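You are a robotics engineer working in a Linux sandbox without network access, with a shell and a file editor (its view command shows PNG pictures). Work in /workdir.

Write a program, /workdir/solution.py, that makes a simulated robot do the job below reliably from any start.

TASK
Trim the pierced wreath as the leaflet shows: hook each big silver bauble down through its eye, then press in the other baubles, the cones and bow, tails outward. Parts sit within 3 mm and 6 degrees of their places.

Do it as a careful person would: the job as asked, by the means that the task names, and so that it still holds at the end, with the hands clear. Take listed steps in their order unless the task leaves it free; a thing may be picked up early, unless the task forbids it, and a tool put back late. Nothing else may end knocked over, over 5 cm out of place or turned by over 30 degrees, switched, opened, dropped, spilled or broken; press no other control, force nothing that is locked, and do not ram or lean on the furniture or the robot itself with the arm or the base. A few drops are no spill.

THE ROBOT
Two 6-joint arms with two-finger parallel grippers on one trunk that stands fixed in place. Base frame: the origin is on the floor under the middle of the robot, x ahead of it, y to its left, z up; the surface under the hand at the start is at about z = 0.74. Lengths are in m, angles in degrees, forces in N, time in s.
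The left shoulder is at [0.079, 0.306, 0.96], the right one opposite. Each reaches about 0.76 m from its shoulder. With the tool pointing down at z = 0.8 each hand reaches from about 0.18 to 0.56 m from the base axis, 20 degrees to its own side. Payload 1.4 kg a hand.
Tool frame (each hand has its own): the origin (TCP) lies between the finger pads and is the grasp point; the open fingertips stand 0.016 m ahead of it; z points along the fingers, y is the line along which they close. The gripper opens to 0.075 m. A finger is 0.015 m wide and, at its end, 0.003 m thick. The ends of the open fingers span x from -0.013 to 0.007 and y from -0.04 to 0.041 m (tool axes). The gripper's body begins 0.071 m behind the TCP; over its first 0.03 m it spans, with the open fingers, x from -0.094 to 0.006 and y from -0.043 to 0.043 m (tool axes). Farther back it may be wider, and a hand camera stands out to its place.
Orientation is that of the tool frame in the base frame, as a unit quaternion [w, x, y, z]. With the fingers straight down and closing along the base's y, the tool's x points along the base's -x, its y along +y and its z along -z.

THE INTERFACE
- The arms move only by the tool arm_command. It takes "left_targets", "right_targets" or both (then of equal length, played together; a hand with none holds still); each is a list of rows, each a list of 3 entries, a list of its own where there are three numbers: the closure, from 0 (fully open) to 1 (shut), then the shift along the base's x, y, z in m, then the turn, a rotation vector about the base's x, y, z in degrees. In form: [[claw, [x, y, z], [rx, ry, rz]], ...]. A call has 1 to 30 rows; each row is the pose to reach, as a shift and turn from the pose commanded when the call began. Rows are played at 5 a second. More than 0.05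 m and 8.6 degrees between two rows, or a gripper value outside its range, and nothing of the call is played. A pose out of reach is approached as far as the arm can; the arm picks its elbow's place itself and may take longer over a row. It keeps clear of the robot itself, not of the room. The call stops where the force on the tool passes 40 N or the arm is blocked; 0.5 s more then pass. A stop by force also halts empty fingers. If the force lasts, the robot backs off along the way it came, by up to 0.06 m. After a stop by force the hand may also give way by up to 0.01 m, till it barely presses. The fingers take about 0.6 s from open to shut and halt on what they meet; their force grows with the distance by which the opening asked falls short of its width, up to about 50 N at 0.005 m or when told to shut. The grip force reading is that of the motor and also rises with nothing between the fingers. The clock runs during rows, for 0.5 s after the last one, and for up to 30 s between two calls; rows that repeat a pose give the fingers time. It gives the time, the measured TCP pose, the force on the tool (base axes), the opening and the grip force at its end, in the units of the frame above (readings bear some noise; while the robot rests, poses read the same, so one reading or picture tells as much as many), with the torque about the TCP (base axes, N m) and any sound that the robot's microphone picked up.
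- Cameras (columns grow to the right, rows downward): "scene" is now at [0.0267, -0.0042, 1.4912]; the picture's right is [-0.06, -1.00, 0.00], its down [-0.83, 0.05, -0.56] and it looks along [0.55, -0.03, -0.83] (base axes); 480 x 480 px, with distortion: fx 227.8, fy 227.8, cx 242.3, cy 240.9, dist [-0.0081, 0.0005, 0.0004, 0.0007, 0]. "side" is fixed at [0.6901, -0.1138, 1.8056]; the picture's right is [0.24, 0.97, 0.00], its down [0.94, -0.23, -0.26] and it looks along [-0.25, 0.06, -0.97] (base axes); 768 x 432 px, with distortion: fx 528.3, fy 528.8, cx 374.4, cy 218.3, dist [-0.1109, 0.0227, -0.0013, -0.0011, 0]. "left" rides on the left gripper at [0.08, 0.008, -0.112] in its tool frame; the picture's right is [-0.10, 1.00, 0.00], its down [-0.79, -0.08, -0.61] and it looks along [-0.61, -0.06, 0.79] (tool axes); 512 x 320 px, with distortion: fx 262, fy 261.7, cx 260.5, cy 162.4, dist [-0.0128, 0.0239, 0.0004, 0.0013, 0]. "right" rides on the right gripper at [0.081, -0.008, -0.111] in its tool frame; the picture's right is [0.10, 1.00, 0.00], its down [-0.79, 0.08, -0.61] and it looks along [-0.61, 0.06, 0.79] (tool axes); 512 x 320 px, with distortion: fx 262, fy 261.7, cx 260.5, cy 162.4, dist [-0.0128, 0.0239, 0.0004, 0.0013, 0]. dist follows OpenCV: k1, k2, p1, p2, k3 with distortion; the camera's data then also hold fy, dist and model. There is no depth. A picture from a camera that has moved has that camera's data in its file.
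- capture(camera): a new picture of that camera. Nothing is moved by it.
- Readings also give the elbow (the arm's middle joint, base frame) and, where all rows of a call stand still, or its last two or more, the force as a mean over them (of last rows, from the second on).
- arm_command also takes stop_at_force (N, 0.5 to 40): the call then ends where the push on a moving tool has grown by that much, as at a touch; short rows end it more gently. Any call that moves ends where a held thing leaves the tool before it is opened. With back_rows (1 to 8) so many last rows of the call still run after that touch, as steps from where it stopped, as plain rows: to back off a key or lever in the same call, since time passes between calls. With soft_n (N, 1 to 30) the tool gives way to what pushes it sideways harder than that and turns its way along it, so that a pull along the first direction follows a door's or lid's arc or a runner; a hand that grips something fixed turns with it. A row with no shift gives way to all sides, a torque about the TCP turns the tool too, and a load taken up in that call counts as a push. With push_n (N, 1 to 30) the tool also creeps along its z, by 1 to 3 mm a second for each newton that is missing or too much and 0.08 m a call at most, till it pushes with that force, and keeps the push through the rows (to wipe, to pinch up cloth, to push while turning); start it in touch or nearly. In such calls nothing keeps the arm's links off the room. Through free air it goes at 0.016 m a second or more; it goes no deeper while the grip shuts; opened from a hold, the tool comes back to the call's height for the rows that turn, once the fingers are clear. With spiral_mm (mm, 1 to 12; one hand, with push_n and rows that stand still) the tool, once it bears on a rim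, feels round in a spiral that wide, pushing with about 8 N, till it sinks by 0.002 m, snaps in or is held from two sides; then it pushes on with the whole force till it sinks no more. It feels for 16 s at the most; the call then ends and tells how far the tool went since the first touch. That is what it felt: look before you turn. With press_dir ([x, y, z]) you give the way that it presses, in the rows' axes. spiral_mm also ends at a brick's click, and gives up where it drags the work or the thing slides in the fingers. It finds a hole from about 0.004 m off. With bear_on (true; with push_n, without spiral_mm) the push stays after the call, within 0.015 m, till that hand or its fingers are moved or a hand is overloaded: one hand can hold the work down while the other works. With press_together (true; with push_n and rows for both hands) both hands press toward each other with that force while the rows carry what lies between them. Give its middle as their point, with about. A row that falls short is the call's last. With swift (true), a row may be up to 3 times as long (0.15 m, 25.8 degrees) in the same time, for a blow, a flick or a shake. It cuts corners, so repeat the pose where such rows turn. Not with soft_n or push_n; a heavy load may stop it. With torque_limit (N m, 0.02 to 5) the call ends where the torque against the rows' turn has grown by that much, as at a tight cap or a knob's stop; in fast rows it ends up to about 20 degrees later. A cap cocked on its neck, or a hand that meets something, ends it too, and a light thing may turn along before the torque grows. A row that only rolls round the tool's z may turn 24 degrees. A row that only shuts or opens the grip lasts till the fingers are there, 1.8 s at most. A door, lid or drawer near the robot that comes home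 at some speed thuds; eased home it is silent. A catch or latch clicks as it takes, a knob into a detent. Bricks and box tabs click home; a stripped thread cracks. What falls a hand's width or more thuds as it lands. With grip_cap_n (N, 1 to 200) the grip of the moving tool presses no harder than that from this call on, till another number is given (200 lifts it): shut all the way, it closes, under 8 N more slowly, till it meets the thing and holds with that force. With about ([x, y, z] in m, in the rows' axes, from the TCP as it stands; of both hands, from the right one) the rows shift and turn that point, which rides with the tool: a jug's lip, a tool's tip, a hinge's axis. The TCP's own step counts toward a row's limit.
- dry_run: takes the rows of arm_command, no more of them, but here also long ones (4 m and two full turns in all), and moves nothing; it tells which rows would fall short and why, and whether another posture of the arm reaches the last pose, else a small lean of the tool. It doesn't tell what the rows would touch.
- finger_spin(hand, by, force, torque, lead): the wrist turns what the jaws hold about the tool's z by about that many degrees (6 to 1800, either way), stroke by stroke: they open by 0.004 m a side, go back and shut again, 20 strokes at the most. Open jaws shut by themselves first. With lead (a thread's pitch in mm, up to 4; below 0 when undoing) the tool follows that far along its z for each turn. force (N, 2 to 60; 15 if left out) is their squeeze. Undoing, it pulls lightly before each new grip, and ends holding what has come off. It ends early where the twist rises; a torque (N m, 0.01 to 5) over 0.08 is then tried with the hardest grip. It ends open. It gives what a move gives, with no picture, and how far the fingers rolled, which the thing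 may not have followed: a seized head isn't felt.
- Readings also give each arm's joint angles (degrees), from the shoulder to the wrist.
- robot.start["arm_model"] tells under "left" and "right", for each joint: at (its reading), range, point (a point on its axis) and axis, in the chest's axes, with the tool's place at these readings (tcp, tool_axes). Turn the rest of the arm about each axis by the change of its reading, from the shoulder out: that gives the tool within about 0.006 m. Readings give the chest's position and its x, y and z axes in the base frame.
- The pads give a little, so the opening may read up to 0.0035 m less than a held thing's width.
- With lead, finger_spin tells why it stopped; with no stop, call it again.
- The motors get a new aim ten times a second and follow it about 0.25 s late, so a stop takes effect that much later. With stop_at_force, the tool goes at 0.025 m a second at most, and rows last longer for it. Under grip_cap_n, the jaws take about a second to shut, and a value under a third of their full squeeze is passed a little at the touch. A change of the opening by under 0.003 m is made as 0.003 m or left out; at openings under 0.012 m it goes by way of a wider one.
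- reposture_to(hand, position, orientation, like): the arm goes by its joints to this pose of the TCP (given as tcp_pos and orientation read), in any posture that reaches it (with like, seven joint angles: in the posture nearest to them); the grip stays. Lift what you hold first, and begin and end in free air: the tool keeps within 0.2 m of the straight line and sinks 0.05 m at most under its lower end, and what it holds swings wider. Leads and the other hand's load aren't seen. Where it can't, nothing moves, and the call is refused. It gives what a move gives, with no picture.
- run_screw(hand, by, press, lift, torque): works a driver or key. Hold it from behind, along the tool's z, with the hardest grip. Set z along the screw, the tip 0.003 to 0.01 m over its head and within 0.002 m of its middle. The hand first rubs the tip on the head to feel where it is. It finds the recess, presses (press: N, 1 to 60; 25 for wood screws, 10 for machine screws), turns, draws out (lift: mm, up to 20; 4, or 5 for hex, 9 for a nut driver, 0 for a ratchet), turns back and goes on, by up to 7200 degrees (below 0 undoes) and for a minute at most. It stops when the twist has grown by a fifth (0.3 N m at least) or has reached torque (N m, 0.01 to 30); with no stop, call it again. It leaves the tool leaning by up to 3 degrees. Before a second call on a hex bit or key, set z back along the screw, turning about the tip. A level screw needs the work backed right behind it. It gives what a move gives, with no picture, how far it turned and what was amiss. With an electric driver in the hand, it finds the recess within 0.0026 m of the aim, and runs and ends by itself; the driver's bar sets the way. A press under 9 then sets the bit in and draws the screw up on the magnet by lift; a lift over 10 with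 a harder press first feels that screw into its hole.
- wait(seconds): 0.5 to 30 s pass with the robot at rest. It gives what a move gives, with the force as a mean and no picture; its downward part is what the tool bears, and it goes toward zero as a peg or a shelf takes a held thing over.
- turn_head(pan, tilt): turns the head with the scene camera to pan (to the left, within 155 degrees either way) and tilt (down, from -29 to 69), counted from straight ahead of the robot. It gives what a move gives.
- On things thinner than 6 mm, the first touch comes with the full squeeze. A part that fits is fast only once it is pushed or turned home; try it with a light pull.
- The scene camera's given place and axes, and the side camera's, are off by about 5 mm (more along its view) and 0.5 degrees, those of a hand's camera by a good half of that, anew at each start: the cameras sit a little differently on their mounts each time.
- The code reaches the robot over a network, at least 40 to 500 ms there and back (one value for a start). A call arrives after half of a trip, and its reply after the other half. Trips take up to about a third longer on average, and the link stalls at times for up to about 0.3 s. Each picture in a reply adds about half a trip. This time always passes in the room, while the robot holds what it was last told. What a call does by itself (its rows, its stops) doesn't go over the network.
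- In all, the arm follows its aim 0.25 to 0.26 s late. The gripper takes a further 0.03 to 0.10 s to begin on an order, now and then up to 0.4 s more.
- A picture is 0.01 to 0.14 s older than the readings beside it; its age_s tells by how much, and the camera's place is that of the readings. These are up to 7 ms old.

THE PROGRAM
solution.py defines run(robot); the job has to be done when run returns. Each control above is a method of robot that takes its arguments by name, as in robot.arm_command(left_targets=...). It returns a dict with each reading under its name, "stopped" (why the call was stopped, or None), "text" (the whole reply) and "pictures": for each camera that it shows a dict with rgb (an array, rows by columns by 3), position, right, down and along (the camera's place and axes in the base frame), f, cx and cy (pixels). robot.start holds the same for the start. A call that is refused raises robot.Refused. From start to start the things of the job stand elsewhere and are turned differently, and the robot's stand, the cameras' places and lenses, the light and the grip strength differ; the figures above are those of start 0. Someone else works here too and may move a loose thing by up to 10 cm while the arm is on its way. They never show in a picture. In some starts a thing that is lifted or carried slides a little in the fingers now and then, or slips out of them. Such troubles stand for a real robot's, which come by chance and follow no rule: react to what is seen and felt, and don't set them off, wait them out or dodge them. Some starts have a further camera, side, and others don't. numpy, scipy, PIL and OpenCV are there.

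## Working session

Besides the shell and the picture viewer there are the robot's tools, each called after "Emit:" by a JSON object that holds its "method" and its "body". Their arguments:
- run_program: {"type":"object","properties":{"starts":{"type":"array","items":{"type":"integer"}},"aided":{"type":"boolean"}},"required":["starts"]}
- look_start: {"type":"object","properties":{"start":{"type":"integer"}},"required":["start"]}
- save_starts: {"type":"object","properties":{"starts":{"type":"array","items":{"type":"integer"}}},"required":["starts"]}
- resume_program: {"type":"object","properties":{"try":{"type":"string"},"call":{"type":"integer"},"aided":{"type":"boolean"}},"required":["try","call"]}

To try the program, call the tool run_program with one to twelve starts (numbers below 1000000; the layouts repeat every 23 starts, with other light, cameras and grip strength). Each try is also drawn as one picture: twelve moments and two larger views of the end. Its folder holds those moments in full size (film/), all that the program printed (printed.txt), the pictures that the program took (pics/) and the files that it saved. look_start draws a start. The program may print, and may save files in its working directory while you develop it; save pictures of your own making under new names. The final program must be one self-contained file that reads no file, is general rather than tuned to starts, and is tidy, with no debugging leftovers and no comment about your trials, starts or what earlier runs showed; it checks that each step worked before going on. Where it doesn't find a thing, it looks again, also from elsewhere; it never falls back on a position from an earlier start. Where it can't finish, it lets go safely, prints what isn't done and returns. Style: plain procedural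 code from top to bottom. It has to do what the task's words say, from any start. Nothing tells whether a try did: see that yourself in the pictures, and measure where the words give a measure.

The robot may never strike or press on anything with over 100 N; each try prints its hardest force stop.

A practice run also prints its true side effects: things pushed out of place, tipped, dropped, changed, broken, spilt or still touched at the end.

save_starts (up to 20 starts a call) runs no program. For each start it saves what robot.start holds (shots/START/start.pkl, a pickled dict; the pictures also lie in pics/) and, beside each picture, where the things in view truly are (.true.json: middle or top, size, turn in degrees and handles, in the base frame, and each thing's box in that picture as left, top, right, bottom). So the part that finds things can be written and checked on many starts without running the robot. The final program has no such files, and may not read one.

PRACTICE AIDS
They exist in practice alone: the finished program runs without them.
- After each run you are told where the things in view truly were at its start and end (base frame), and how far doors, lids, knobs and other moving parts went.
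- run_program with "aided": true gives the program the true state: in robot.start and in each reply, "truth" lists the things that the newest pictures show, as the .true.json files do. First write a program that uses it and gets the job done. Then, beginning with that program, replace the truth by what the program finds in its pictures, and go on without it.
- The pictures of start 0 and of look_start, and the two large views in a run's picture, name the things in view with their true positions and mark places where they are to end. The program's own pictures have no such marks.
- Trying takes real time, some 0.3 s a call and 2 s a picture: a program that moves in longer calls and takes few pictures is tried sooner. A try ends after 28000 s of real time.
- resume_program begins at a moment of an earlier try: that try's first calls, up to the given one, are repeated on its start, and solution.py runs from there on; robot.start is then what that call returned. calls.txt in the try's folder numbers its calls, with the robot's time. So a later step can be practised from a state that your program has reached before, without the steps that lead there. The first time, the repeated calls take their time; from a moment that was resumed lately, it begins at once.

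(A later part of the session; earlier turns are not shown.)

```bash
cd /workdir && sed -n 1,215p src/b_wreath.py; cat t70.py; cat ed.py
```

```text
# ---------------------------------------------------------------- pictures

def project(view, points, T=None):
    """Pixels of points as seen by the view's camera, or by that camera at the pose T."""
    local = carry(inverse(view.pose if T is None else T), points)
    depth = np.maximum(local[..., 2], 0.005)
    x, y = np.clip(local[..., 0] / depth, -2, 2), np.clip(local[..., 1] / depth, -2, 2)
    k1, k2, p1, p2 = view.dist[:4]
    r2 = x * x + y * y
    radial = 1 + r2 * (k1 + r2 * k2)
    bent = np.stack([x * radial + 2 * p1 * x * y + p2 * (r2 + 2 * x * x),
                     y * radial + 2 * p2 * x * y + p1 * (r2 + 2 * y * y)], -1)
    return bent * view.focal + view.centre


def rays(view, pixels):
    K = np.array([[view.focal[0], 0, view.centre[0]], [0, view.focal[1], view.centre[1]], [0, 0, 1]])
    flat = cv2.undistortPoints(np.array(pixels, float).reshape(-1, 1, 2), K, view.dist)[:, 0]
    return unit(np.c_[flat, np.ones(len(flat))] @ view.pose[:3, :3].T)


def sample(image, pixels):
    if not pixels.size:
        return np.zeros(pixels.shape[:-1] + image.shape[2:], np.float32)
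    grid = pixels.astype(np.float32).reshape(len(pixels), -1, 2)
    values = cv2.remap(image, grid, None, cv2.INTER_LINEAR, borderMode=cv2.BORDER_REPLICATE)
    return values.reshape(pixels.shape[:-1] + image.shape[2:])


BODY_PIECES = [np.array(list(itertools.product(*spans))) for spans in (((-0.08, -0.008), (-0.036, 0.036), (-0.2, -0.08)),
                                                                       ((0, 0.106), (-0.025, 0.025), (-0.14, -0.1)))]


def gripper_pieces(gap):
    """The gripper as convex sets of corners in the tool frame."""
    finger = FINGER_POINTS[:, :3] + [0, gap / 2, 0]
    halves = [finger[finger[:, 2] > -0.032], finger[finger[:, 2] < -0.03]]
    slide = np.array(list(itertools.product((-0.098, 0.012), (-0.045, 0.045), (-0.085, -0.055))))
    return halves + [half * [1, -1, 1] for half in halves] + [slide]


def blot(view, pieces, grow):
    mask = np.zeros(view.rgb.shape[:2], np.uint8)
    for corners in pieces:
        cv2.fillConvexPoly(mask, cv2.convexHull(np.round(project(view, corners)).astype(np.int32)), 1)
    return cv2.dilate(mask, np.ones((2 * grow + 1, 2 * grow + 1), np.uint8))


def make_view(picture, arm=None):
    view = Record(rgb=picture["rgb"].astype(np.float32) + 12, dist=np.array(picture.get("dist", np.zeros(5)), float),
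                  focal=np.array([picture["f"], picture.get("fy", picture["f"])]),
                  centre=np.array([picture["cx"], picture["cy"]]), arm=arm, cues={}, registered=False, slack=1)
    view.free = np.pad(np.ones(np.array(view.rgb.shape[:2]) - 6, np.float32), 3)
    if arm is None:
        axes = np.stack([picture["right"], picture["down"], picture["along"]], 1)
        view.pose = pose(picture["position"], Rotation.from_matrix(axes).as_matrix())
    else:
        view.q, view.lean, view.tool = arm.q, arm.lean, tool_of(arm)
        view.pose, view.rgb = view.tool @ mount(arm), view.rgb * arm.gains
        view.free *= 1 - blot(view, [carry(view.tool, piece) for piece in gripper_pieces(arm.gap)], 4)
        other = other_arm(arm)
        pieces = [carry(tool_of(other), piece) for piece in gripper_pieces(other.gap) + BODY_PIECES]
        view.free *= 1 - blot(view, [piece for piece in pieces if carry(inverse(view.pose), piece)[:, 2].min() > 0.02], 2)
        arm.view = view
    return view


def look(arm=None):
    """A new picture from an arm's camera, or from the head."""
    name = arm.name if arm else "scene"
    return make_view(world.robot.capture(camera=name)["pictures"][name], arm)


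def in_sight(eye, points, spheres):
    """Whether no sphere stands between the eye and each point."""
    if not len(spheres):
        return np.ones(points.shape[:-1], bool)
    sight, offsets = points - eye, spheres[:, :3] - eye
    along = unit(sight) @ offsets.T
    aside = (offsets ** 2).sum(1) - along ** 2
    return ~((aside < spheres[:, 3] ** 2) & (along > 0) & (along < norm(sight)[..., None])).any(-1)


def seen(view, points, T=None):
    return sample(view.free, project(view, points, T)[:, None])[:, 0] > 0.99


def table_map(view, T, low, high, cell):
    """The picture laid flat on the xy-plane of the frame T, and where it shows that plane."""
    x, y = np.meshgrid(np.arange(low[0], high[0], cell), np.arange(low[1], high[1], cell), indexing="ij")
    pixels = project(view, carry(T, np.stack([x, y, 0 * x], -1)))
    return sample(view.rgb, pixels), sample(view.free, pixels) > 0.99


def standpoints(arm, target, near, far, slant=60 * DEG):
    """Joint angles and camera poses from which the target shows above the fingers."""
    count = 4000
    sight = downward(count, slant)
    cameras = sight @ turn(0, -random.uniform(13, 23, count) * DEG) @ turn(1, random.uniform(-22, 22, count) * DEG)
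    cameras[:, :3, 3] = target - sight[:, :3, 2] * random.uniform(near, far, count)[:, None]
    q = joints_for(arm, cameras @ inverse(mount(arm)))
    reached = joint_room(q) > 4 * DEG
    return q[reached], cameras[reached]


def safe_ones(arm, q, merit, count, room=0.015):
    """The indices of about count of the best joint angles at which the arm has room."""
    order, found = np.argsort(-merit), []
    for first in range(0, len(q), 40):
        if len(found) < count * (1 - first / 800) or not found:
            batch = order[first:first + 40]
            found += list(batch[room_at(arm, q[batch]).min(0) > room])
    return np.array(found, int)


def look_from_best(arm, q, merit, room=0.015):
    """Go to the best of the given joint angles that is safe, and take a picture."""
    merit = merit - 0.15 * joint_distance(arm.q, q)
    for i in safe_ones(arm, q, merit, 8, room)[:8]:
        try:
            travel(arm, q[i])
            return look(arm)
        except Trouble as trouble:
            print(trouble)
    raise Trouble(f"the {arm.name} arm has no place to look from")


# ---------------------------------------------------------------- the wreath

# The leaflet's plan: each place's kind and its angle on the circle of holes, the bow at the bottom.
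PLACES = [("silver", -28.48), ("silver", -151.51), ("silver", 82.46), ("hook", -9.3), ("hook", -170.84),
          ("hook", 101.79), ("red", 54.95), ("red", -56), ("red", -124), ("gold", 12.43), ("gold", 167.5),
          ("gold", 123.54), ("cone", 33.58), ("cone", 145.46), ("bow", -90)]
HOLE_CIRCLE, OUTER_RIM, INNER_RIM, RIM_ROUNDING, CHAMFER = 0.112, 0.1369, 0.0869, 0.0026, 0.0017
WREATH_COLOUR = np.array([170, 181, 123])
BORES = {"silver": 0.0178, "red": 0.0056, "gold": 0.0056, "cone": 0.0022, "bow": 0.0022, "hook": 0.0015}


def greenness(rgb):
    return np.log(rgb) @ np.array([-0.75, 1, -0.25], np.float32)


def ball_rims(eye, centres, radius):
    """Points around each ball that lie on its outline as seen from the eye."""
    sight = centres - eye
    across = unit(np.cross(sight, [0.8, 0.6, 0.01]))
    radius = radius / np.sqrt(1 - np.minimum(radius / norm(sight), 0.9) ** 2)
    axes = np.stack([across, np.cross(unit(sight), across)], 1) * radius[:, None, None]
    return centres[:, None] + polar(1, np.arange(32) * np.pi / 16)[:, :2] @ axes


def wreath_outline(eye):
    """Points on the edges of the wreath's top, holes and baubles, with tangents, weights and bores, in its frame."""
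    edges = []
    for radius, side, count in ((OUTER_RIM, 1, 180), (INNER_RIM, -1, 120)):
        out = polar(1, np.arange(count) * 2 * np.pi / count)
        core = out * (radius - side * RIM_ROUNDING) - UP * RIM_ROUNDING
        slope = np.arctan2(-side * ((eye - core) * out).sum(1), (eye - core)[:, 2])
        angle = np.where(slope > 0, np.pi / 2 - slope, 0.9)[:, None]
        edges.append((core + RIM_ROUNDING * (out * side * np.sin(angle) + UP * np.cos(angle)),
                      side * np.cross(UP, out), np.where(slope > 0.15, 1, 0.3), np.full(count, radius)))
    for kind, angle in PLACES:
        count, chamfer = {"silver": 32, "red": 16, "gold": 16}.get(kind, 8), CHAMFER * (kind != "silver")
        out = polar(1, np.arange(count) * 2 * np.pi / count)
        throat = polar(HOLE_CIRCLE, angle * DEG, -chamfer) + out * BORES[kind]
        covered = ((eye - throat) * out).sum(1) > (eye - throat)[:, 2]
        edges.append((throat + covered[:, None] * chamfer * (out + UP), np.cross(out, UP),
                      np.full(count, 1 if count > 8 else 0.7), np.full(count, BORES[kind])))
    for part in world.parts:
        if part.place is not None and part.shape.radius:
            centre = carry(inverse(world.wreath), part.pose[None, :3, 3])[0]
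            rim = ball_rims(eye, centre[None], part.shape.radius)[0]
            edges.append((rim, np.cross(rim - centre, unit(eye - centre)) / part.shape.radius, np.full(32, 0.5), np.zeros(32)))
    return [np.concatenate(column) for column in zip(*edges)]


def edge_profiles(image, pixels, normals, reach):
    """Colours just inside and outside of each pixel, as it slides by half pixels along its normal."""
    slide = np.arange(-reach - 2, reach + 2.01, 0.5)
    line = pixels[:, None] + normals[:, None] * slide[:, None]
    across = normals[:, None, ::-1] * [-0.7, 0.7]
    profile = (sample(image, line - across) + sample(image, line) + sample(image, line + across)) / 3
    smooth = (profile[:, :-3] + profile[:, 1:-2] + profile[:, 2:-1] + profile[:, 3:]) / 4
    return slide[4:-4], smooth[:, :-5], smooth[:, 5:], profile[:, 4:-4]


def strongest(slide, strength, merit):
    """Where along each profile the best peak of strength lies, how strong it is and its merit."""
    peak = np.zeros(strength.shape, bool)
    peak[:, 1:-1] = (strength[:, 1:-1] >= strength[:, 2:]) & (strength[:, 1:-1] >= strength[:, :-2])
    i, j = np.arange(len(peak)), np.clip((merit * peak).argmax(1), 1, len(slide) - 2)
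    before, at, after = strength[i, j - 1], strength[i, j], strength[i, j + 1]
    between = np.clip((before - after) / np.minimum(before - 2 * at + after, -1e-6), -1, 1)
    return slide[j] + 0.25 * between, at, (merit * peak)[i, j]


SMALL_STEPS = np.vstack([np.zeros(6), np.eye(6) * 1e-5])


def fit_wreath(view, camera, reaches, spread):
    """Refine the camera's pose in the wreath's frame, and tell what share of the rims and of the holes is met."""
    prior, stiffness = camera, np.diag(np.repeat(spread, 3) ** -2.0)
    covers = placed(inverse(world.wreath), np.vstack(part_spheres() + [np.zeros((0, 4))])) + [0, 0, 0, 0.003]
    for held in world.parts:
        if held.holder:
            T = camera @ inverse(view.pose) @ tool_of(held.holder) @ held.in_hand
            covers = np.vstack([covers, placed(T, held.shape.spheres) + [0, 0, 0, 0.004]])
    for reach in reaches:
        points, tangents, weights, bores = wreath_outline(camera[:3, 3])
        use = seen(view, points, camera) & in_sight(camera[:3, 3], points * 0.99 + camera[:3, 3] * 0.01, covers)
        use &= (bores > 0.003) | (bores == 0) | (reach < 4)
        if use.sum() < 40:
            return Record(camera=camera, information=None, shares=np.zeros(2), counts=np.zeros(2))
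from t61 import *
import glob,re
C.print=lambda *a:None; ims=[]
for f in sorted(glob.glob('runs/046*/d_*_pass_hook.pkl')):
    part,T,tool,truth=rec.restore(C,f); g,t=part.views; world.wreath_sure=True
    n=int(re.search(r'd_(\d+)',f).group(1)); log=open(f.rsplit('/',1)[0]+'/log.txt').read()
    res=[(int(a),b) for a,b in re.findall(r'closed on 7.9 t=\d+ n=(\d+).*gap (\S+)',log) if 0<int(a)-n<16]
    body=carry(T,part.shape.solids[0]); t.free=np.maximum(t.free,blot(t,[body],16)); t.slack=.3
    fit=fit_part(part,[t],T,spring(3*MM,.3*DEG),(12,8,6,4,3,2)); d=(fit.pose[:3,3]-T[:3,3])@t.tool[:3,:3]*1e3
    u=project(t,T[None,:3,3])[0]; M=np.array([[3,0,80-3*u[0]],[0,3,80-3*u[1]]]); c=cv2.warpAffine((255*np.clip((t.rgb-12)/255,0,1)**.6).astype(np.uint8),M,(160,160),flags=cv2.INTER_CUBIC)
    p,_,k=outline(part.shape,t,fit.pose)
    for x in project(t,carry(fit.pose,p[k==0]))@M[:,:2].T+M[:,2]: cv2.circle(c,tuple(np.round(x*16).astype(int)),6,(0,255,0),-1,cv2.LINE_AA,4)
    ims.append(c[...,::-1])
    P0=[g.pose.copy(),t.pose.copy()]; cg=register(g); ct=register(t); s=''
    if g.registered and t.registered:
        true=carry(inverse(ct)@cg,T[None,:3,3])[0]; s='by wreath %s'%np.round((true-T[:3,3])@t.tool[:3,:3]*1e3,1)
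    say(f[10:-14],res[:1],t.arm.name[0],'tilt %.0f'%(np.arccos(-t.tool[2,2])/DEG),'by bead',np.round(d,1),fit.met[0],fit.expected[0],s,g.registered,t.registered)
ims+=[ims[0]*0]*(-len(ims)%9); cv2.imwrite('v/a.png',np.vstack([np.hstack(ims[i:i+9]) for i in range(0,len(ims),9)]))
def sub(f,a,b):
    f='/workdir/src/'+f; s=open(f).read(); assert s.count(a)==1,(f,a,s.count(a)); open(f,'w').write(s.replace(a,b))
def span(f,a,b,new):
    f='/workdir/src/'+f; s=open(f).read(); i=s.index(a); j=s.index(b,i+1) if b else len(s); open(f,'w').write(s[:i]+new+s[j:])
```

```bash
cd /workdir && sed -n 215,449p src/b_wreath.py; cat dv.py | head -150
```

```text
            return Record(camera=camera, information=None, shares=np.zeros(2), counts=np.zeros(2))
        points, tangents, weights, bores = points[use], tangents[use], weights[use], bores[use]
        pixels = project(view, points, camera)
        normals = unit(project(view, points + tangents * 1e-4, camera) - pixels)[:, ::-1] * [-1, 1]
        slide, inside, outside, _ = edge_profiles(view.rgb, pixels, normals, reach)
        step = (inside - outside) / inside.mean((1, 2), keepdims=True)
        strength = np.where(((bores > 0.05) | (bores == 0))[:, None], norm(step) / 1.7, step.mean(2))
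        merit = np.minimum(strength, 0.3 + 0.1 * strength) * ((greenness(inside) > 0.06) | (bores == 0)[:, None])
        offset, strength, merit = strongest(slide, strength, merit * np.exp(-0.5 * (slide / reach) ** 2))
        found, trust = pixels + normals * offset[:, None], weights * np.minimum(strength / 0.2, 1) * (merit > 0.05)
        for _ in range(3):
            misses = ((project(view, points, nudged(camera, SMALL_STEPS)) - found) * normals).sum(-1)
            miss, J = misses[0], (misses[1:] - misses[0]).T / 1e-5
            weighted = J.T * trust / (1 + (4 * miss / reach) ** 2) / 0.5
            information = weighted @ J
            camera = nudged(camera, -np.linalg.solve(information + stiffness,
                                                     weighted @ miss + stiffness @ difference(camera, prior)))
    met, groups = (merit > 0.05) & (np.abs(miss) < 0.8), np.array([bores > 0.05, bores < 0.05])
    return Record(camera=camera, information=information, shares=groups @ (met * weights) / (groups @ weights + 2),
                  counts=groups.sum(1))


def centre_on_green(view, camera, span):
    """Shift the camera in the wreath's frame till the green ring lies where it should."""
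    cell, size = 0.003, 0.15
    colours, shown = table_map(view, view.pose @ inverse(camera), [-size - span] * 2, [size + span] * 2, cell)
    green, light = (greenness(colours) > 0.08) & shown, np.log(colours).mean(2)
    if green.sum() < 50:
        return camera
    green &= light > np.median(light[green]) - 0.35
    radius = np.hypot(*np.meshgrid(*[np.arange(-size, size, cell)] * 2))
    ring = np.where((radius > INNER_RIM) & (radius < OUTER_RIM), 1, -0.5 * ((radius > 0.07) & (radius < size)))
    match = cv2.matchTemplate(np.where(green, 1, -0.5 * shown).astype(np.float32), ring.astype(np.float32),
                              cv2.TM_CCORR)
    return shifted(camera, np.r_[span - cell * np.array(np.unravel_index(match.argmax(), match.shape)), 0])


def spins_of_holes(view, camera, span):
    """The camera turned about the wreath's axis so that dark spots lie on its holes, likeliest first."""
    angles = np.arange(0, 360, 0.5)
    pixels = project(view, polar(np.arange(0.095, 0.128, MM), angles[:, None] * DEG), camera)
    colours = sample(view.rgb, pixels)
    light = np.log(colours).mean(2)
    shown = ((sample(view.free, pixels) > 0.99) & (greenness(colours) > 0.03)).mean(1) > 0.6
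    dark = np.clip(np.percentile(light, 75, axis=1) - light[:, 12:21].mean(1), 0, 0.5) * shown
    pattern = np.zeros(len(angles))
    for kind, angle in PLACES:
        away = (angles - angle + 180) % 360 - 180
        bump = np.exp(-0.5 * (away / 1.6) ** 2) - 0.4 * np.exp(-0.5 * (away / 4) ** 2)
        pattern += {"silver": 0, "hook": 0.1, "cone": 0.4, "bow": 0.4}.get(kind, 1) * bump
    shifts = np.arange(-2 * span, 2 * span + 1)
    match = np.array([dark @ np.roll(pattern, shift) for shift in shifts])
    peaks = [i for i in np.argsort(-match) if match[i] == match[max(i - 6, 0):i + 7].max()]
    unturned = [0, 5, -5] if world.parts else []
    return [turn(2, angle * DEG) @ camera for angle in [*-shifts[peaks[:4]] / 2, *unturned]]


def search_wreath(view, span):
    """The camera's pose in the wreath's frame where the wreath may lie up to span off and turned any way."""
    spread = (0.02, 3 * DEG)
    camera = centre_on_green(view, inverse(world.wreath) @ view.pose, span)
    camera = fit_wreath(view, camera, (14, 9, 6), spread).camera
    return max((fit_wreath(view, spun, (6, 4, 3, 2, 2), spread) for spun in spins_of_holes(view, camera, 180)),
               key=lambda fit: fit.shares.min())


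def levelled(T, height):
    return pose([*T[:2, 3], height]) @ turn(2, heading(T[:3, 0]))


def glance_at_wreath():
    """Find the wreath roughly in the head camera's picture."""
    if world.wreath is None:
        world.wreath = pose([0.45, 0, WREATH_TOP])
    for pan, tilt in ((0, 60), (15, 52), (-15, 66)):
        take_readings(world.robot.turn_head(pan=pan, tilt=tilt))
        view = look()
        camera = centre_on_green(view, inverse(world.wreath) @ view.pose, 0.3)
        T = levelled(view.pose @ inverse(camera), WREATH_TOP)
        colours, _ = table_map(view, T, (-0.15, -0.15), (0.15, 0.15), 0.005)
        if (greenness(colours) > 0.08).mean() > 0.22:
            world.wreath = T
            return view
    raise Trouble("the wreath is not to be seen")


def is_on_wreath(T):
    return abs(norm(T[:2, 3] - world.wreath[:2, 3]) - HOLE_CIRCLE) < 0.025 and T[2, 3] > WREATH_TOP


def register(view):
    """Set a view's pose right by the wreath, if it shows enough of that; gives the correction that this takes."""
    fit = fit_wreath(view, inverse(world.wreath) @ view.pose, (5, 3, 2, 2), (0.4 * MM, 0.06 * DEG))
    correction = world.wreath @ fit.camera @ inverse(view.pose)
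    print("  register", view.arm.name, fit.shares, fit.counts, difference(inverse(correction) @ world.wreath, world.wreath) * np.repeat([1e3, 1 / DEG], 3))  #D
    if ((fit.shares < [0.4, 0.22]) & (fit.counts > 50)).any() and not world.wreath_sure:
        raise WreathLost("the wreath is not where it was")
    view.registered = (fit.shares > [0.55, 0.38]).all()
    view.slack = 1 if view.registered else 3
    view.pose = world.wreath @ fit.camera if view.registered else view.pose
    return correction if view.registered else np.eye(4)


# ---------------------------------------------------------------- calibration

WREATH_SPREAD = np.array([0.05, 0.05, 0.0003, 0.0005, 0.0005, 0.2])
READING_NOISE = np.repeat([0.35 * MM, 0.06 * DEG], 3)


def predicted_cameras(arm, q, lean, unknowns, wreath):
    """Camera poses in the wreath's frame for sets of unknowns: the arm's errors and a nudge of the wreath."""
    errors = unknowns[..., None, :-6]
    return inverse(nudged(wreath, unknowns[..., None, -6:])) @ true_tool(arm, q, lean, errors) @ mount(arm, errors)


def solve_errors(views, wreath):
    """Fit both arms' errors and the wreath's pose to views of the wreath; gives each arm's covariance."""
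    arms, size = list(world.arms.values()), len(ERROR_MEAN)
    mean, spread = np.r_[ERROR_MEAN, ERROR_MEAN, np.zeros(6)], np.r_[ERROR_SPREAD, ERROR_SPREAD, WREATH_SPREAD]
    x = np.r_[arms[0].errors, arms[1].errors, difference(world.wreath, wreath)]
    columns = {arm.name: np.r_[k * size:(k + 1) * size, 2 * size:2 * size + 6] for k, arm in enumerate(arms)}
    for rounds in range(6):
        normal, gradient = np.diag(spread ** -2), (x - mean) / spread ** 2
        for arm in arms:
            own, c = [view for view in views if view.arm is arm], columns[arm.name]
            if not own:
                continue
            q, lean, cameras, weights = (np.array([getattr(view, key) for view in own])
                                         for key in ("q", "lean", "camera", "weight"))
            trials = x[c] + np.vstack([np.zeros(len(c)), np.eye(len(c)) * 1e-6])
            misses = difference(predicted_cameras(arm, q, lean, trials, wreath), cameras)
            J = np.moveaxis(misses[1:] - misses[0], 0, -1) / 1e-6
            if rounds > 1:
                weights = weights / (1 + np.einsum("ni,nij,nj->n", misses[0], weights, misses[0]) / 15)[:, None, None]
            normal[np.ix_(c, c)] += np.einsum("nia,nib->ab", J, weights @ J)
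            gradient[c] += np.einsum("nia,nij,nj->a", J, weights, misses[0])
        x = x - np.linalg.solve(normal, gradient)
    for arm in arms:
        arm.errors = x[columns[arm.name][:size]]
    world.wreath = nudged(wreath, x[-6:])
    return {name: np.linalg.inv(normal)[np.ix_(c, c)] for name, c in columns.items()}


def sensitivity(arm, q):
    """The camera poses expected at the joint angles q, and how they change with the unknowns."""
    unknowns = np.r_[arm.errors, np.zeros(6)]
    trials = unknowns + np.vstack([np.zeros(len(unknowns)), np.eye(len(unknowns)) * 1e-6])
    cameras = predicted_cameras(arm, q, 0.0, trials, world.wreath)
    return cameras[0], np.moveaxis(difference(cameras[1:], cameras[0]), 0, -1) / 1e-6


def sight_wreath(arm, covariance, rough):
    """Look at the wreath from where it tells most about the arm's errors; None if it is not made out."""
    targets = carry(world.wreath, polar(0.03 if rough else 0.08, random.uniform(0, 2 * np.pi, 4000)))
    near, far, slant = (0.3, 0.4, 40) if rough else (0.2, 0.32, 55)
    q, cameras = (column[:200] for column in standpoints(arm, targets, near, far, slant * DEG))
    J = sensitivity(arm, q)[1] / (2 * READING_NOISE[:, None])
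    gain = np.linalg.slogdet(np.eye(6) + J @ covariance @ np.swapaxes(J, 1, 2))[1]
    ring = carry(world.wreath, polar(HOLE_CIRCLE, np.arange(0, 360, 10) * DEG))
    shown = np.array([seen(arm.view, ring, camera).mean() for camera in cameras])
    view = look_from_best(arm, q, gain * np.minimum(shown / (0.8 if rough else 0.55), 1) ** 3, 0.04 if rough else 0.02)
    fit = search_wreath(view, 0.06)
    if fit.shares.min() < 0.48:
        return None
    view.camera = fit.camera
    view.weight = np.linalg.inv(2 * np.linalg.inv(fit.information + np.eye(6)) + np.diag(READING_NOISE ** 2))
    return view


def surprise(view, covariance):
    expected, J = sensitivity(view.arm, view.q[None])
    miss = difference(view.camera, expected[0])
    return miss @ np.linalg.solve(J[0] @ covariance @ J[0].T + np.linalg.inv(view.weight), miss)


def look_at_wreath(arm, near=0.3, far=0.42):
    """A picture of the whole wreath from above."""
    park(other_arm(arm))
    q, cameras = (column[:200] for column in standpoints(arm, world.wreath[:3, 3], near, far, 40 * DEG))
    ring = carry(world.wreath, polar(near / 2, np.arange(0, 360, 10) * DEG))
    return look_from_best(arm, q, 4 * np.array([seen(arm.view, ring, camera).mean() for camera in cameras]), 0.03)


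def find_wreath_again():
    """Find the wreath after it may have been moved, and take what is on it along."""
    world.floor = TABLE + 0.07
    try:
        for arm in sorted(world.arms.values(), key=lambda arm: load_spheres(arm) is not None) * 2:
            view = look_at_wreath(arm)
            fit = search_wreath(view, 0.13)
            print("  wreath again", fit.shares, levelled(view.pose @ inverse(fit.camera), WREATH_TOP)[:2, 3] * 1e3, world.wreath[:2, 3] * 1e3)  #D
            if fit.shares.min() > 0.45:
                move = levelled(view.pose @ inverse(fit.camera), WREATH_TOP) @ inverse(world.wreath)
                for part in world.parts:
                    part.pose = move @ part.pose if is_on_wreath(part.pose) else part.pose
                agreed = norm(difference(move @ world.wreath, world.wreath) * [1, 1, 1, 0, 0, 0.1]) < 0.004
                world.wreath = move @ world.wreath
                if agreed:
                    return
    finally:
        world.floor, world.wreath_sure = TABLE, True


def balance_colours(arm, views):
    """Take the cast out of an arm's camera, by the colour in which it shows the wreath's top."""
    ring, colours = polar(0.097, np.arange(0, 360, 3) * DEG), []
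    for view in views:
        if view.arm is arm:
            colours += list(sample(view.rgb, project(view, ring, view.camera)[None])[0, seen(view, ring, view.camera)])
    arm.gains = (arm.gains * WREATH_COLOUR / np.median(colours, 0)).astype(np.float32)


def calibrate():
    """Learn the arms' errors from pictures of the wreath, which has to lie still meanwhile."""
    left, right = world.arms.values()
    left.errors, right.errors = ERROR_MEAN.copy(), ERROR_MEAN.copy()
    glance_at_wreath()
    views, guess = [], world.wreath
    covariances = solve_errors(views, guess)
    for arm, total in ((left, 11), (right, 23), (left, 24)):
        park(other_arm(arm))
        misses = 0
        while len(views) < total:
            view = sight_wreath(arm, covariances[arm.name], sum(v.arm is arm for v in views) < 3)
            if view and not views:
                guess = world.wreath = levelled(view.pose @ inverse(view.camera), WREATH_TOP)
            if view and surprise(view, covariances[arm.name]) < 80:
                views, misses = views + [view], 0
                covariances = solve_errors(views, guess)
            elif (misses := misses + 1) == 3:
                raise Trouble("the wreath is not where it was")
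    park(left)
    for arm in (left, right):
        balance_colours(arm, views)
    return views
# helpers for the physical tests
import sys,time,pickle; sys.path.insert(0,'/workdir')
import core as C, rec
from core import *
np.set_printoptions(precision=2,suppress=True,linewidth=200)
KIND={'big eyed bauble':'silver','beaded wreath hook':'hook','capless red bauble':'red','capless gold bauble':'gold','stemmed pine cone':'cone','velvet bow':'bow'}
N=dict(silver=3,hook=3,red=3,gold=3,cone=2,bow=1)
def setup():
    start_arms()
    for a in world.arms.values(): park(a)
    find_leaflet(glance_at_wreath())
    for k in range(3):
        try: V=calibrate(); break
        except Trouble as t:
            print(t)
            for a in world.arms.values(): park(a)
    S=[look()]
    for a in world.arms.values():
        s=survey(a); S+=s; park(a); find_board(a.name,S[0],s)
    world.floor=TABLE; V=S[1:]
    for k in N:
        c,m=likely_centres(SHAPES[k],V); F=[]
        for p,x in list(zip(c,m))[:N[k]+4]:
            part=new_part(k,pose(p)); W=best_views(V,p)
            if W: f=search_part(part,W,p); part.pose=f.pose; F.append((share_met(f)+x*.5,part))
        got=[]
        for x,p in sorted(F,key=lambda r:-r[0]):
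            if len(got)<N[k] and all(norm(p.pose[:3,3]-o.pose[:3,3])>.02 for o in got): got.append(p); print(k,p.pose[:3,3]*1e3,'%.2f'%x)
        world.parts+=got
    take_readings(world.robot.wait(seconds=.5))
    rec.checkpoint(C,'ck.pkl',S); print('calls',world.robot.n)
def resume(robot,d,name='ck.pkl'):
    x=rec.restore(C,f'/workdir/runs/{d}/{name}')
    for a in world.arms.values(): a.adrift=getattr(a,"adrift",False); a.lean=getattr(a,'lean',np.zeros(6)); a.leads=getattr(a,'leads',np.zeros((3,6))); a.lag_bias=a.lag_bias*~UNLOADED
    for p in world.parts:
        for k,x in vars(new_part(p.kind,p.pose)).items(): vars(p).setdefault(k,x)
    take_readings(robot.start); return x
def tr(kind,p):
    T=[t for t in world.robot.truth or [] if KIND.get(t['name'])==kind]
    if not T: return None
    t=min(T,key=lambda t:norm(np.array(t['centre'])-p)); return t['centre'],round(t['yaw'],1),t['tilt']
def inspect(part,arms,n=3):
    part.views=[]
    for k in range(n): look_closely(part,arms)
    f=search_part(part,part.views,part.pose[:3,3]); part.pose=f.pose
    print('seen',part.kind,part.pose[:3,3]*1e3,'z',part.pose[:3,2],'x',part.pose[:3,0],f.met,f.expected,tr(part.kind,part.pose[:3,3]))
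def nearest(kind,p): return min((x for x in world.parts if x.kind==kind),key=lambda x:norm(x.pose[:2,3]-p[:2]))
def show(arm,t=''):
    print(t,'tool',tool_of(arm)[:3,3]*1e3,'F',arm.force,'lag',(arm.aim-arm.q)/DEG,'gap %.1f'%(arm.gap*1e3),arm.grip_force,world.heard.replace('None','').split()); world.heard=''
def compare():
    """lists the parts against the truth of the newest scene picture"""
    T=world.robot.capture(camera='scene').get('truth') or []
    world.truth0=T; out=[]
    for t in T:
        k=KIND.get(t['name'])
        if k:
            d=[norm(p.pose[:3,3]-t['centre']) for p in world.parts if p.kind==k]
            if not d or min(d)>.022: out.append(('MISSED',k,t['centre']))
    say('parts',len(world.parts),'seen',len(T)-1,out)
def surroundings():
    lean=turn(1,LEAFLET_LEAN-np.pi/2)@pose([LEAFLET_SIZE[0],0,0]); foot=world.boxes['leaflet'][0]@inverse(lean@pose([0,0,-.06]))
    for name,(low,high) in SURROUNDINGS.items(): world.boxes[name]=(pose(foot[:3,3]+np.add(low,high)/2),np.subtract(high,low)/2)
def auto_resume(robot):
    """finds the checkpoint that belongs to the moment resumed; False at a fresh start"""
    import os,glob,re
    world.robot=rec.Rec(robot); t=robot.start['clock']
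    if t<5: return False
    s=int(re.search(r'start(\d+)',os.getcwd()).group(1)); best=[]
    for f in glob.glob(f'/workdir/runs/*_start{s}/ck*.pkl'):
        d=os.path.dirname(f); m=re.search(r'ck_(\d+)',f)
        if not os.path.exists(d+'/calls.txt'): continue
        L=open(d+'/calls.txt').read().splitlines(); n=int(m.group(1)) if m else len(L)
        if n<=len(L): best.append((abs(float(L[n-1].split()[1])-t),f))
    dt,f=min(best); say('resumed',f,dt); resume(robot,f.split('/')[-2],f.split('/')[-1])
    if f.endswith('/ck.pkl'): world.boxes.update(pickle.load(open('/workdir/v/boards.pkl','rb'))[s%23])
    if 'wall' not in world.boxes: surroundings()
    return True
def one_thread():
    import ctypes,glob,os
    for f in glob.glob(os.path.dirname(np.__file__)+'.libs/*openblas*'):
        L=ctypes.CDLL(f)
        for n in ('scipy_openblas_set_num_threads64_','openblas_set_num_threads64_','openblas_set_num_threads'):
            if hasattr(L,n): getattr(L,n)(1)
    cv2.setNumThreads(1)
one_thread()

def verdict(T):
    """truth list -> per place: offset in mm (radial, tangential, up), tilt, yaw"""
    W=[t for t in T if t['name']=='pierced wreath'][0]; keep=world.wreath
    world.wreath=pose([*W['centre'][:2],WREATH_TOP])@turn(2,W['yaw']*DEG); out=[]; bad=[]
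    for place,(kind,ang) in enumerate(PLACES):
        c={'silver':carry(turn(1,114*DEG),np.array([[0,0,9.3]]))[0],'hook':[0,0,-15.7],'red':[0,0,-5.3],'gold':[0,0,-5.3],'cone':[0,0,-5],'bow':[7.4,0,-10.3]}[kind]
        e=carry(goals(place)[0],np.array([c])*MM)[0]; L=[t for t in T if KIND.get(t['name'])==kind]
        if not L: bad.append((place,kind,'unseen')); continue
        t=min(L,key=lambda t:norm(t['centre']-e)); o=(t['centre']-e)@(world.wreath@turn(2,ang*DEG))[:3,:3]*1e3
        yaw=(t['yaw']-heading(goals(place)[0][:3,0])/DEG+180)%360-180
        out.append((place,kind,np.round(o).tolist(),t['tilt'],round(yaw)))
        if norm(o)>2.9 or abs(t['tilt']-114*(kind=='silver'))>4 or kind in('silver','bow') and abs((yaw-90+180)%360-180)>4: bad.append(out[-1])
    world.wreath=keep; return out,bad
def skip_set_up(robot):
    import os,glob,re
    s=int(re.search(r'start(\d+)',os.getcwd()).group(1))
    F=sorted(glob.glob(f'/workdir/runs/037_start{s}/ck_*.pkl'),key=lambda f:int(re.search(r'ck_(\d+)',f).group(1)))[:1]+glob.glob(f'/workdir/runs/031_start{s}/ck.pkl')+glob.glob(f'/workdir/runs/030_start{s}/ck.pkl')
    if not F: return False
    f=F[0]; rec.restore(C,f); world.robot.n=0
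    if f.endswith('/ck.pkl'): world.boxes.update(pickle.load(open('/workdir/v/boards.pkl','rb'))[s%23])
    if 'wall' not in world.boxes: surroundings()
    for a in world.arms.values(): a.q=None; a.claw=0.0; a.adrift=False; a.way=np.zeros(6); a.lean=np.zeros(6); a.leads=np.zeros((3,6)); a.lag_bias=a.lag_bias*~UNLOADED
    for p in world.parts:
        for k,x in vars(new_part(p.kind,p.pose)).items(): vars(p).setdefault(k,x)
    take_readings(robot.start); world.floor=TABLE+.06
    for a in world.arms.values(): park(a)
    world.floor=TABLE; return True
def dev_run(robot,limit=3300,skip=True,job=None):
    import traceback
    try:
        fresh=not auto_resume(robot); world.robot.limit=limit; world.robot.clock=robot.start['clock']
        if fresh and not (skip and skip_set_up(robot)): set_up(); dev_checkpoint()
        (job or do_job)()
    except Trouble as t: say('TROUBLE',t)
    except rec.TimeUp: say('TIME UP')
    except Exception: say(traceback.format_exc()[-1200:]); C.print(traceback.format_exc())
    finish()
    T=world.robot.capture(camera='scene').get('truth')
    say('t %.0f'%world.robot.clock,'unfilled',[p for p in range(15) if not part_at(p)],'steps',[world.steps[p] for p in range(15)])
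    if T:
        out,bad=verdict(T); C.print('VERDICT',out); say('bad',[b for b in bad if part_at(b[0])])
```

```bash
cd /workdir && cat t62.py; cat t66.py; cat t61.py; cat t42.py; python3 t66.py 046 | head -30
```

```text
from t18 import *
C.print=lambda *a:None
for s in map(int,sys.argv[1].split(',')):
    layout(s,3); out=[]
    for a in world.arms.values(): a.q=a.park
    for place in (3,4,5):
        g=goals(place)[0]; P=[p for p in world.parts if p.kind=='hook' and p.place is None]
        if not P: continue
        p=min(P,key=lambda p:norm(p.pose[:3,3]-g[:3,3])); leg=find_way(p,goals(place))
        if leg and leg.taker:
            p.holder,p.in_hand=leg.arm,inverse(leg.squared)
            try: q=plan_meeting(p,leg.taker); out.append(np.round(((true_tool(leg.arm,q)@p.in_hand)[:3,3]-world.wreath[:3,3])*1e3).astype(int).tolist())
            except Trouble as e: out.append('NO MEETING')
            p.holder=None
        else: out.append('station' if leg else None)
        p.place=place; p.pose=g
    say(s,np.round(world.wreath[:2,3],2),out)
from t61 import *
import glob,re
cases=[]
for f in sorted(glob.glob(f'runs/{sys.argv[1]}*/log.txt')):
    n=0; seen=set(); A=open(f).read().splitlines()
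    for i,l in enumerate(A):
        if 'no way to bring' in l:
            n=next((int(re.search(r' n (\d+)',x).group(1)) for x in A[i:] if x.startswith('STEP')),None)
            ex=[x for x in A[:i] if 'examine' in x][-1]; t=re.search(r"'TRUE', (\[.*?\]), (\S+), (\d+)",ex); e=tuple(np.round(np.array(re.search(r'\[(.*?)\]',ex).group(1).split(),float)/15))
            np_=[x for x in A[:i] if 'no plan' in x][-1]
            if (t.group(1)) not in seen and n: seen.add(t.group(1)); cases.append((f[:-8],n,t.groups(),np_))
ims=[]; C.print=lambda *a:None
for k,(d,n,t,np_) in enumerate(cases):
    F=min(glob.glob(d+'/ck_*.pkl'),key=lambda f:abs(int(re.search(r'ck_(\d+)',f).group(1))-n))
    rec.restore(C,F); p=world.current; c=p.pose[:3,3]
    say(k,F[5:],np.round(c*1e3),'z',p.pose[:3,2],'y',np.round(p.pose[2,1],2),t,np_[10:],'strokes',p.strokes,'lying',is_lying(p))
    im=topmap([p],None,((c[0]-.1,c[0]+.1),(c[1]-.1,c[1]+.1)),1200)[:238,:238]; cv2.putText(im,str(k),(3,18),0,.6,(0,0,0),2); ims.append(cv2.copyMakeBorder(im,1,1,1,1,0))
ims+=[ims[0]*0]*(-len(ims)%6); cv2.imwrite('v/a.png',np.vstack([np.hstack(ims[i:i+6]) for i in range(0,len(ims),6)]))
import os,time; import dv; from dv import *
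def topmap(parts=(),name='v/a.png',box=((.1,.72),(-.55,.55)),k=900):
    (x0,x1),(y0,y1)=box; im=np.full((int((x1-x0)*k),int((y1-y0)*k),3),235,np.uint8)
    px=lambda p:(int((y1-p[1])*k),int((x1-p[0])*k))
    for n,(T,h) in [('trunk',TRUNK),*world.boxes.items()]:
        c=carry(T,np.array(list(itertools.product((-1,1),repeat=3)))*h); cv2.polylines(im,[cv2.convexHull(np.array([px(p) for p in c]))],True,(90,90,90),1)
    for r in (.0735,.1535): cv2.circle(im,px(world.wreath[:3,3]),int(r*k),(0,150,0),1)
    for p in world.parts:
        for s in placed(p.pose,p.shape.spheres): cv2.circle(im,px(s),max(1,int(s[3]*k)),(0,0,255) if any(p is q for q in parts) else (200,100,0),1)
    for a in world.arms.values(): cv2.circle(im,px(a.shoulder),5,(0,0,0),-1)
    if name: cv2.imwrite(name,im)
    return im
if __name__=='__main__':
    rec.restore(C,'runs/043_start4/ck_429.pkl'); p=world.current; print(p.pose[:3,3],p.pose[:3,2])
    topmap([p])
    for k in range(5):
        t0=time.time(); s=plan_stroke(p); print('%.1fs'%(time.time()-t0))
        if not s: break
        p.pose=shifted(p.pose,s.shift)
        if plan(p,goals(5)): break
from t18 import *
import resource,io
def short(s): return s
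for s in map(int,sys.argv[1].split(',')):
    layout(s,0)
    for a in world.arms.values(): a.q=a.park
    for place in range(15):
        kind=PLACES[place][0]; g=goals(place)[0]
        P=[p for p in world.parts if p.kind==kind and p.place is None]
        if not P: continue
        p=min(P,key=lambda p:norm(p.pose[:3,3]-g[:3,3]))
        if kind in sys.argv[2]:
            for k in range(7):
                L=[]; C.print=lambda *a:L.append(' '.join(map(str,a))); t=time.time(); leg=find_way(p,goals(place)); x=''
                if leg and leg.taker:
                    p.holder,p.in_hand=leg.arm,inverse(leg.squared)
                    try: q=plan_meeting(p,leg.taker)
                    except Trouble as e: x='NO MEETING'
                    p.holder=None
                import re
                T=re.sub(r"edges \d+ legs|plan cost|[' ]|np.float64",'',L[-1]); cost=float(L[-1].split()[2]) if leg else 99
                if cost>float(sys.argv[3]) or x or len(L)>1: say(s,place,kind,np.round(p.pose[:2,3],2),T,x,'2nd'*(leg is not None and len(L)>1),'%.0fs'%(time.time()-t))
                if leg: break
                S=plan_stroke(p)
                if S: p.pose=shifted(p.pose,S.shift); say('   ',L[-1])
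                else: say(s,place,'NO STROKE')
        p.place=place; p.pose=g
0 046_start23/ck_524.pkl [571. -19. 744.] z [-0.15 -0.99  0.  ] y -1.0 ('[0.574, -0.009, 0.744]', '-7.0', '89') at start 0 at goal 34336 strokes 1 lying True
1 046_start23/ck_582.pkl [569. -30. 744.] z [0.98 0.21 0.  ] y -1.0 ('[0.555, -0.038, 0.744]', '102.0', '90') at start 0 at goal 7266 strokes 5 lying True
2 046_start23/ck_623.pkl [569. -34. 744.] z [ 0.93  0.37 -0.  ] y -1.0 ('[0.556, -0.044, 0.744]', '112.0', '90') at start 0 at goal 6868 strokes 7 lying True
3 046_start23/ck_679.pkl [361. 143. 747.] z [-0.37 -0.81 -0.45] y 0.01 ('[0.369, 0.152, 0.755]', '172.0', '115') at start 429 at goal 6645 strokes 1 lying True
4 046_start24/ck_865.pkl [720. 345. 744.] z [ 0.96  0.3  -0.  ] y 1.0 ('[0.705, 0.34, 0.744]', '-70.0', '90') at start 0 at goal 10770 strokes 1 lying True
5 046_start24/ck_942.pkl [683. 336. 747.] z [ 0.3   0.95 -0.  ] y -1.0 ('[0.678, 0.321, 0.744]', '-17.0', '90') at start 0 at goal 10609 strokes 1 lying True
6 046_start26/ck_383.pkl [669. 213. 734.] z [ 0.87 -0.49  0.  ] y -1.0 ('[0.652, 0.234, 0.744]', '62.0', '90') at start 0 at goal 2620 strokes 0 lying False
7 046_start26/ck_491.pkl [570. 147. 770.] z [-0.53 -0.76 -0.37] y 0.83 ('[0.576, 0.159, 0.778]', '61.0', '115') at start 0 at goal 2790 strokes 1 lying True
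8 046_start26/ck_938.pkl [492.  -3. 746.] z [ 0.01 -0.   -1.  ] y -0.01 ('[0.491, -0.002, 0.762]', '74.0', '180') at start 138 at goal 3344 strokes 2 lying True
9 046_start26/ck_980.pkl [498. -10. 746.] z [-0.01  0.   -1.  ] y 0.01 ('[0.497, -0.009, 0.762]', '72.0', '180') at start 188 at goal 3607 strokes 3 lying True
10 046_start26/ck_1012.pkl [505. -19. 746.] z [-0.  0. -1.] y 0.0 ('[0.504, -0.017, 0.762]', '67.0', '180') at start 203 at goal 3912 strokes 4 lying True
11 046_start26/ck_1078.pkl [529. 186. 740.] z [-0.73 -0.68 -0.  ] y -1.0 ('[0.536, 0.197, 0.744]', '-48.0', '90') at start 0 at goal 31246 strokes 2 lying False
12 046_start27/ck_444.pkl [256. 152. 746.] z [ 0.  0. -1.] y -0.0 ('[0.259, 0.149, 0.762]', '17.0', '180') at start 343 at goal 40584 strokes 1 lying True
13 046_start27/ck_652.pkl [262. 131. 746.] z [ 0.01 -0.03 -1.  ] y 0.01 ('[0.263, 0.127, 0.762]', '72.0', '180') at start 0 at goal 23815 strokes 3 lying True
14 046_start30/ck_360.pkl [597. 168. 748.] z [ 0.9  -0.14 -0.42] y -0.01 ('[0.584, 0.17, 0.755]', '-82.0', '115') at start 158 at goal 44756 strokes 1 lying True
15 046_start31/ck_533.pkl [541. -29. 728.] z [-0.78 -0.62  0.  ] y 1.0 ('[0.532, -0.005, 0.744]', '132.0', '90') at start 0 at goal 31342 strokes 1 lying False
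16 046_start31/ck_825.pkl [465.  47. 748.] z [ 0.85  0.52 -0.12] y -0.5 ('[0.454, 0.039, 0.751]', '-39.0', '99') at start 0 at goal 33313 strokes 1 lying True
17 046_start31/ck_987.pkl [496. -15. 744.] z [-0.92  0.39  0.  ] y -1.0 ('[0.511, -0.018, 0.744]', '-113.0', '89') at start 0 at goal 5151 strokes 1 lying True
18 046_start31/ck_1290.pkl [476.  34. 744.] z [0.39 0.92 0.  ] y 1.0 ('[0.471, 0.02, 0.744]', '-23.0', '90') at start 0 at goal 5493 strokes 1 lying True
19 046_start34/ck_926.pkl [459.  -0. 746.] z [ 0.01  0.   -1.  ] y -0.01 ('[0.459, 0.001, 0.762]', '86.0', '180') at start 27 at goal 7435 strokes 1 lying True
```

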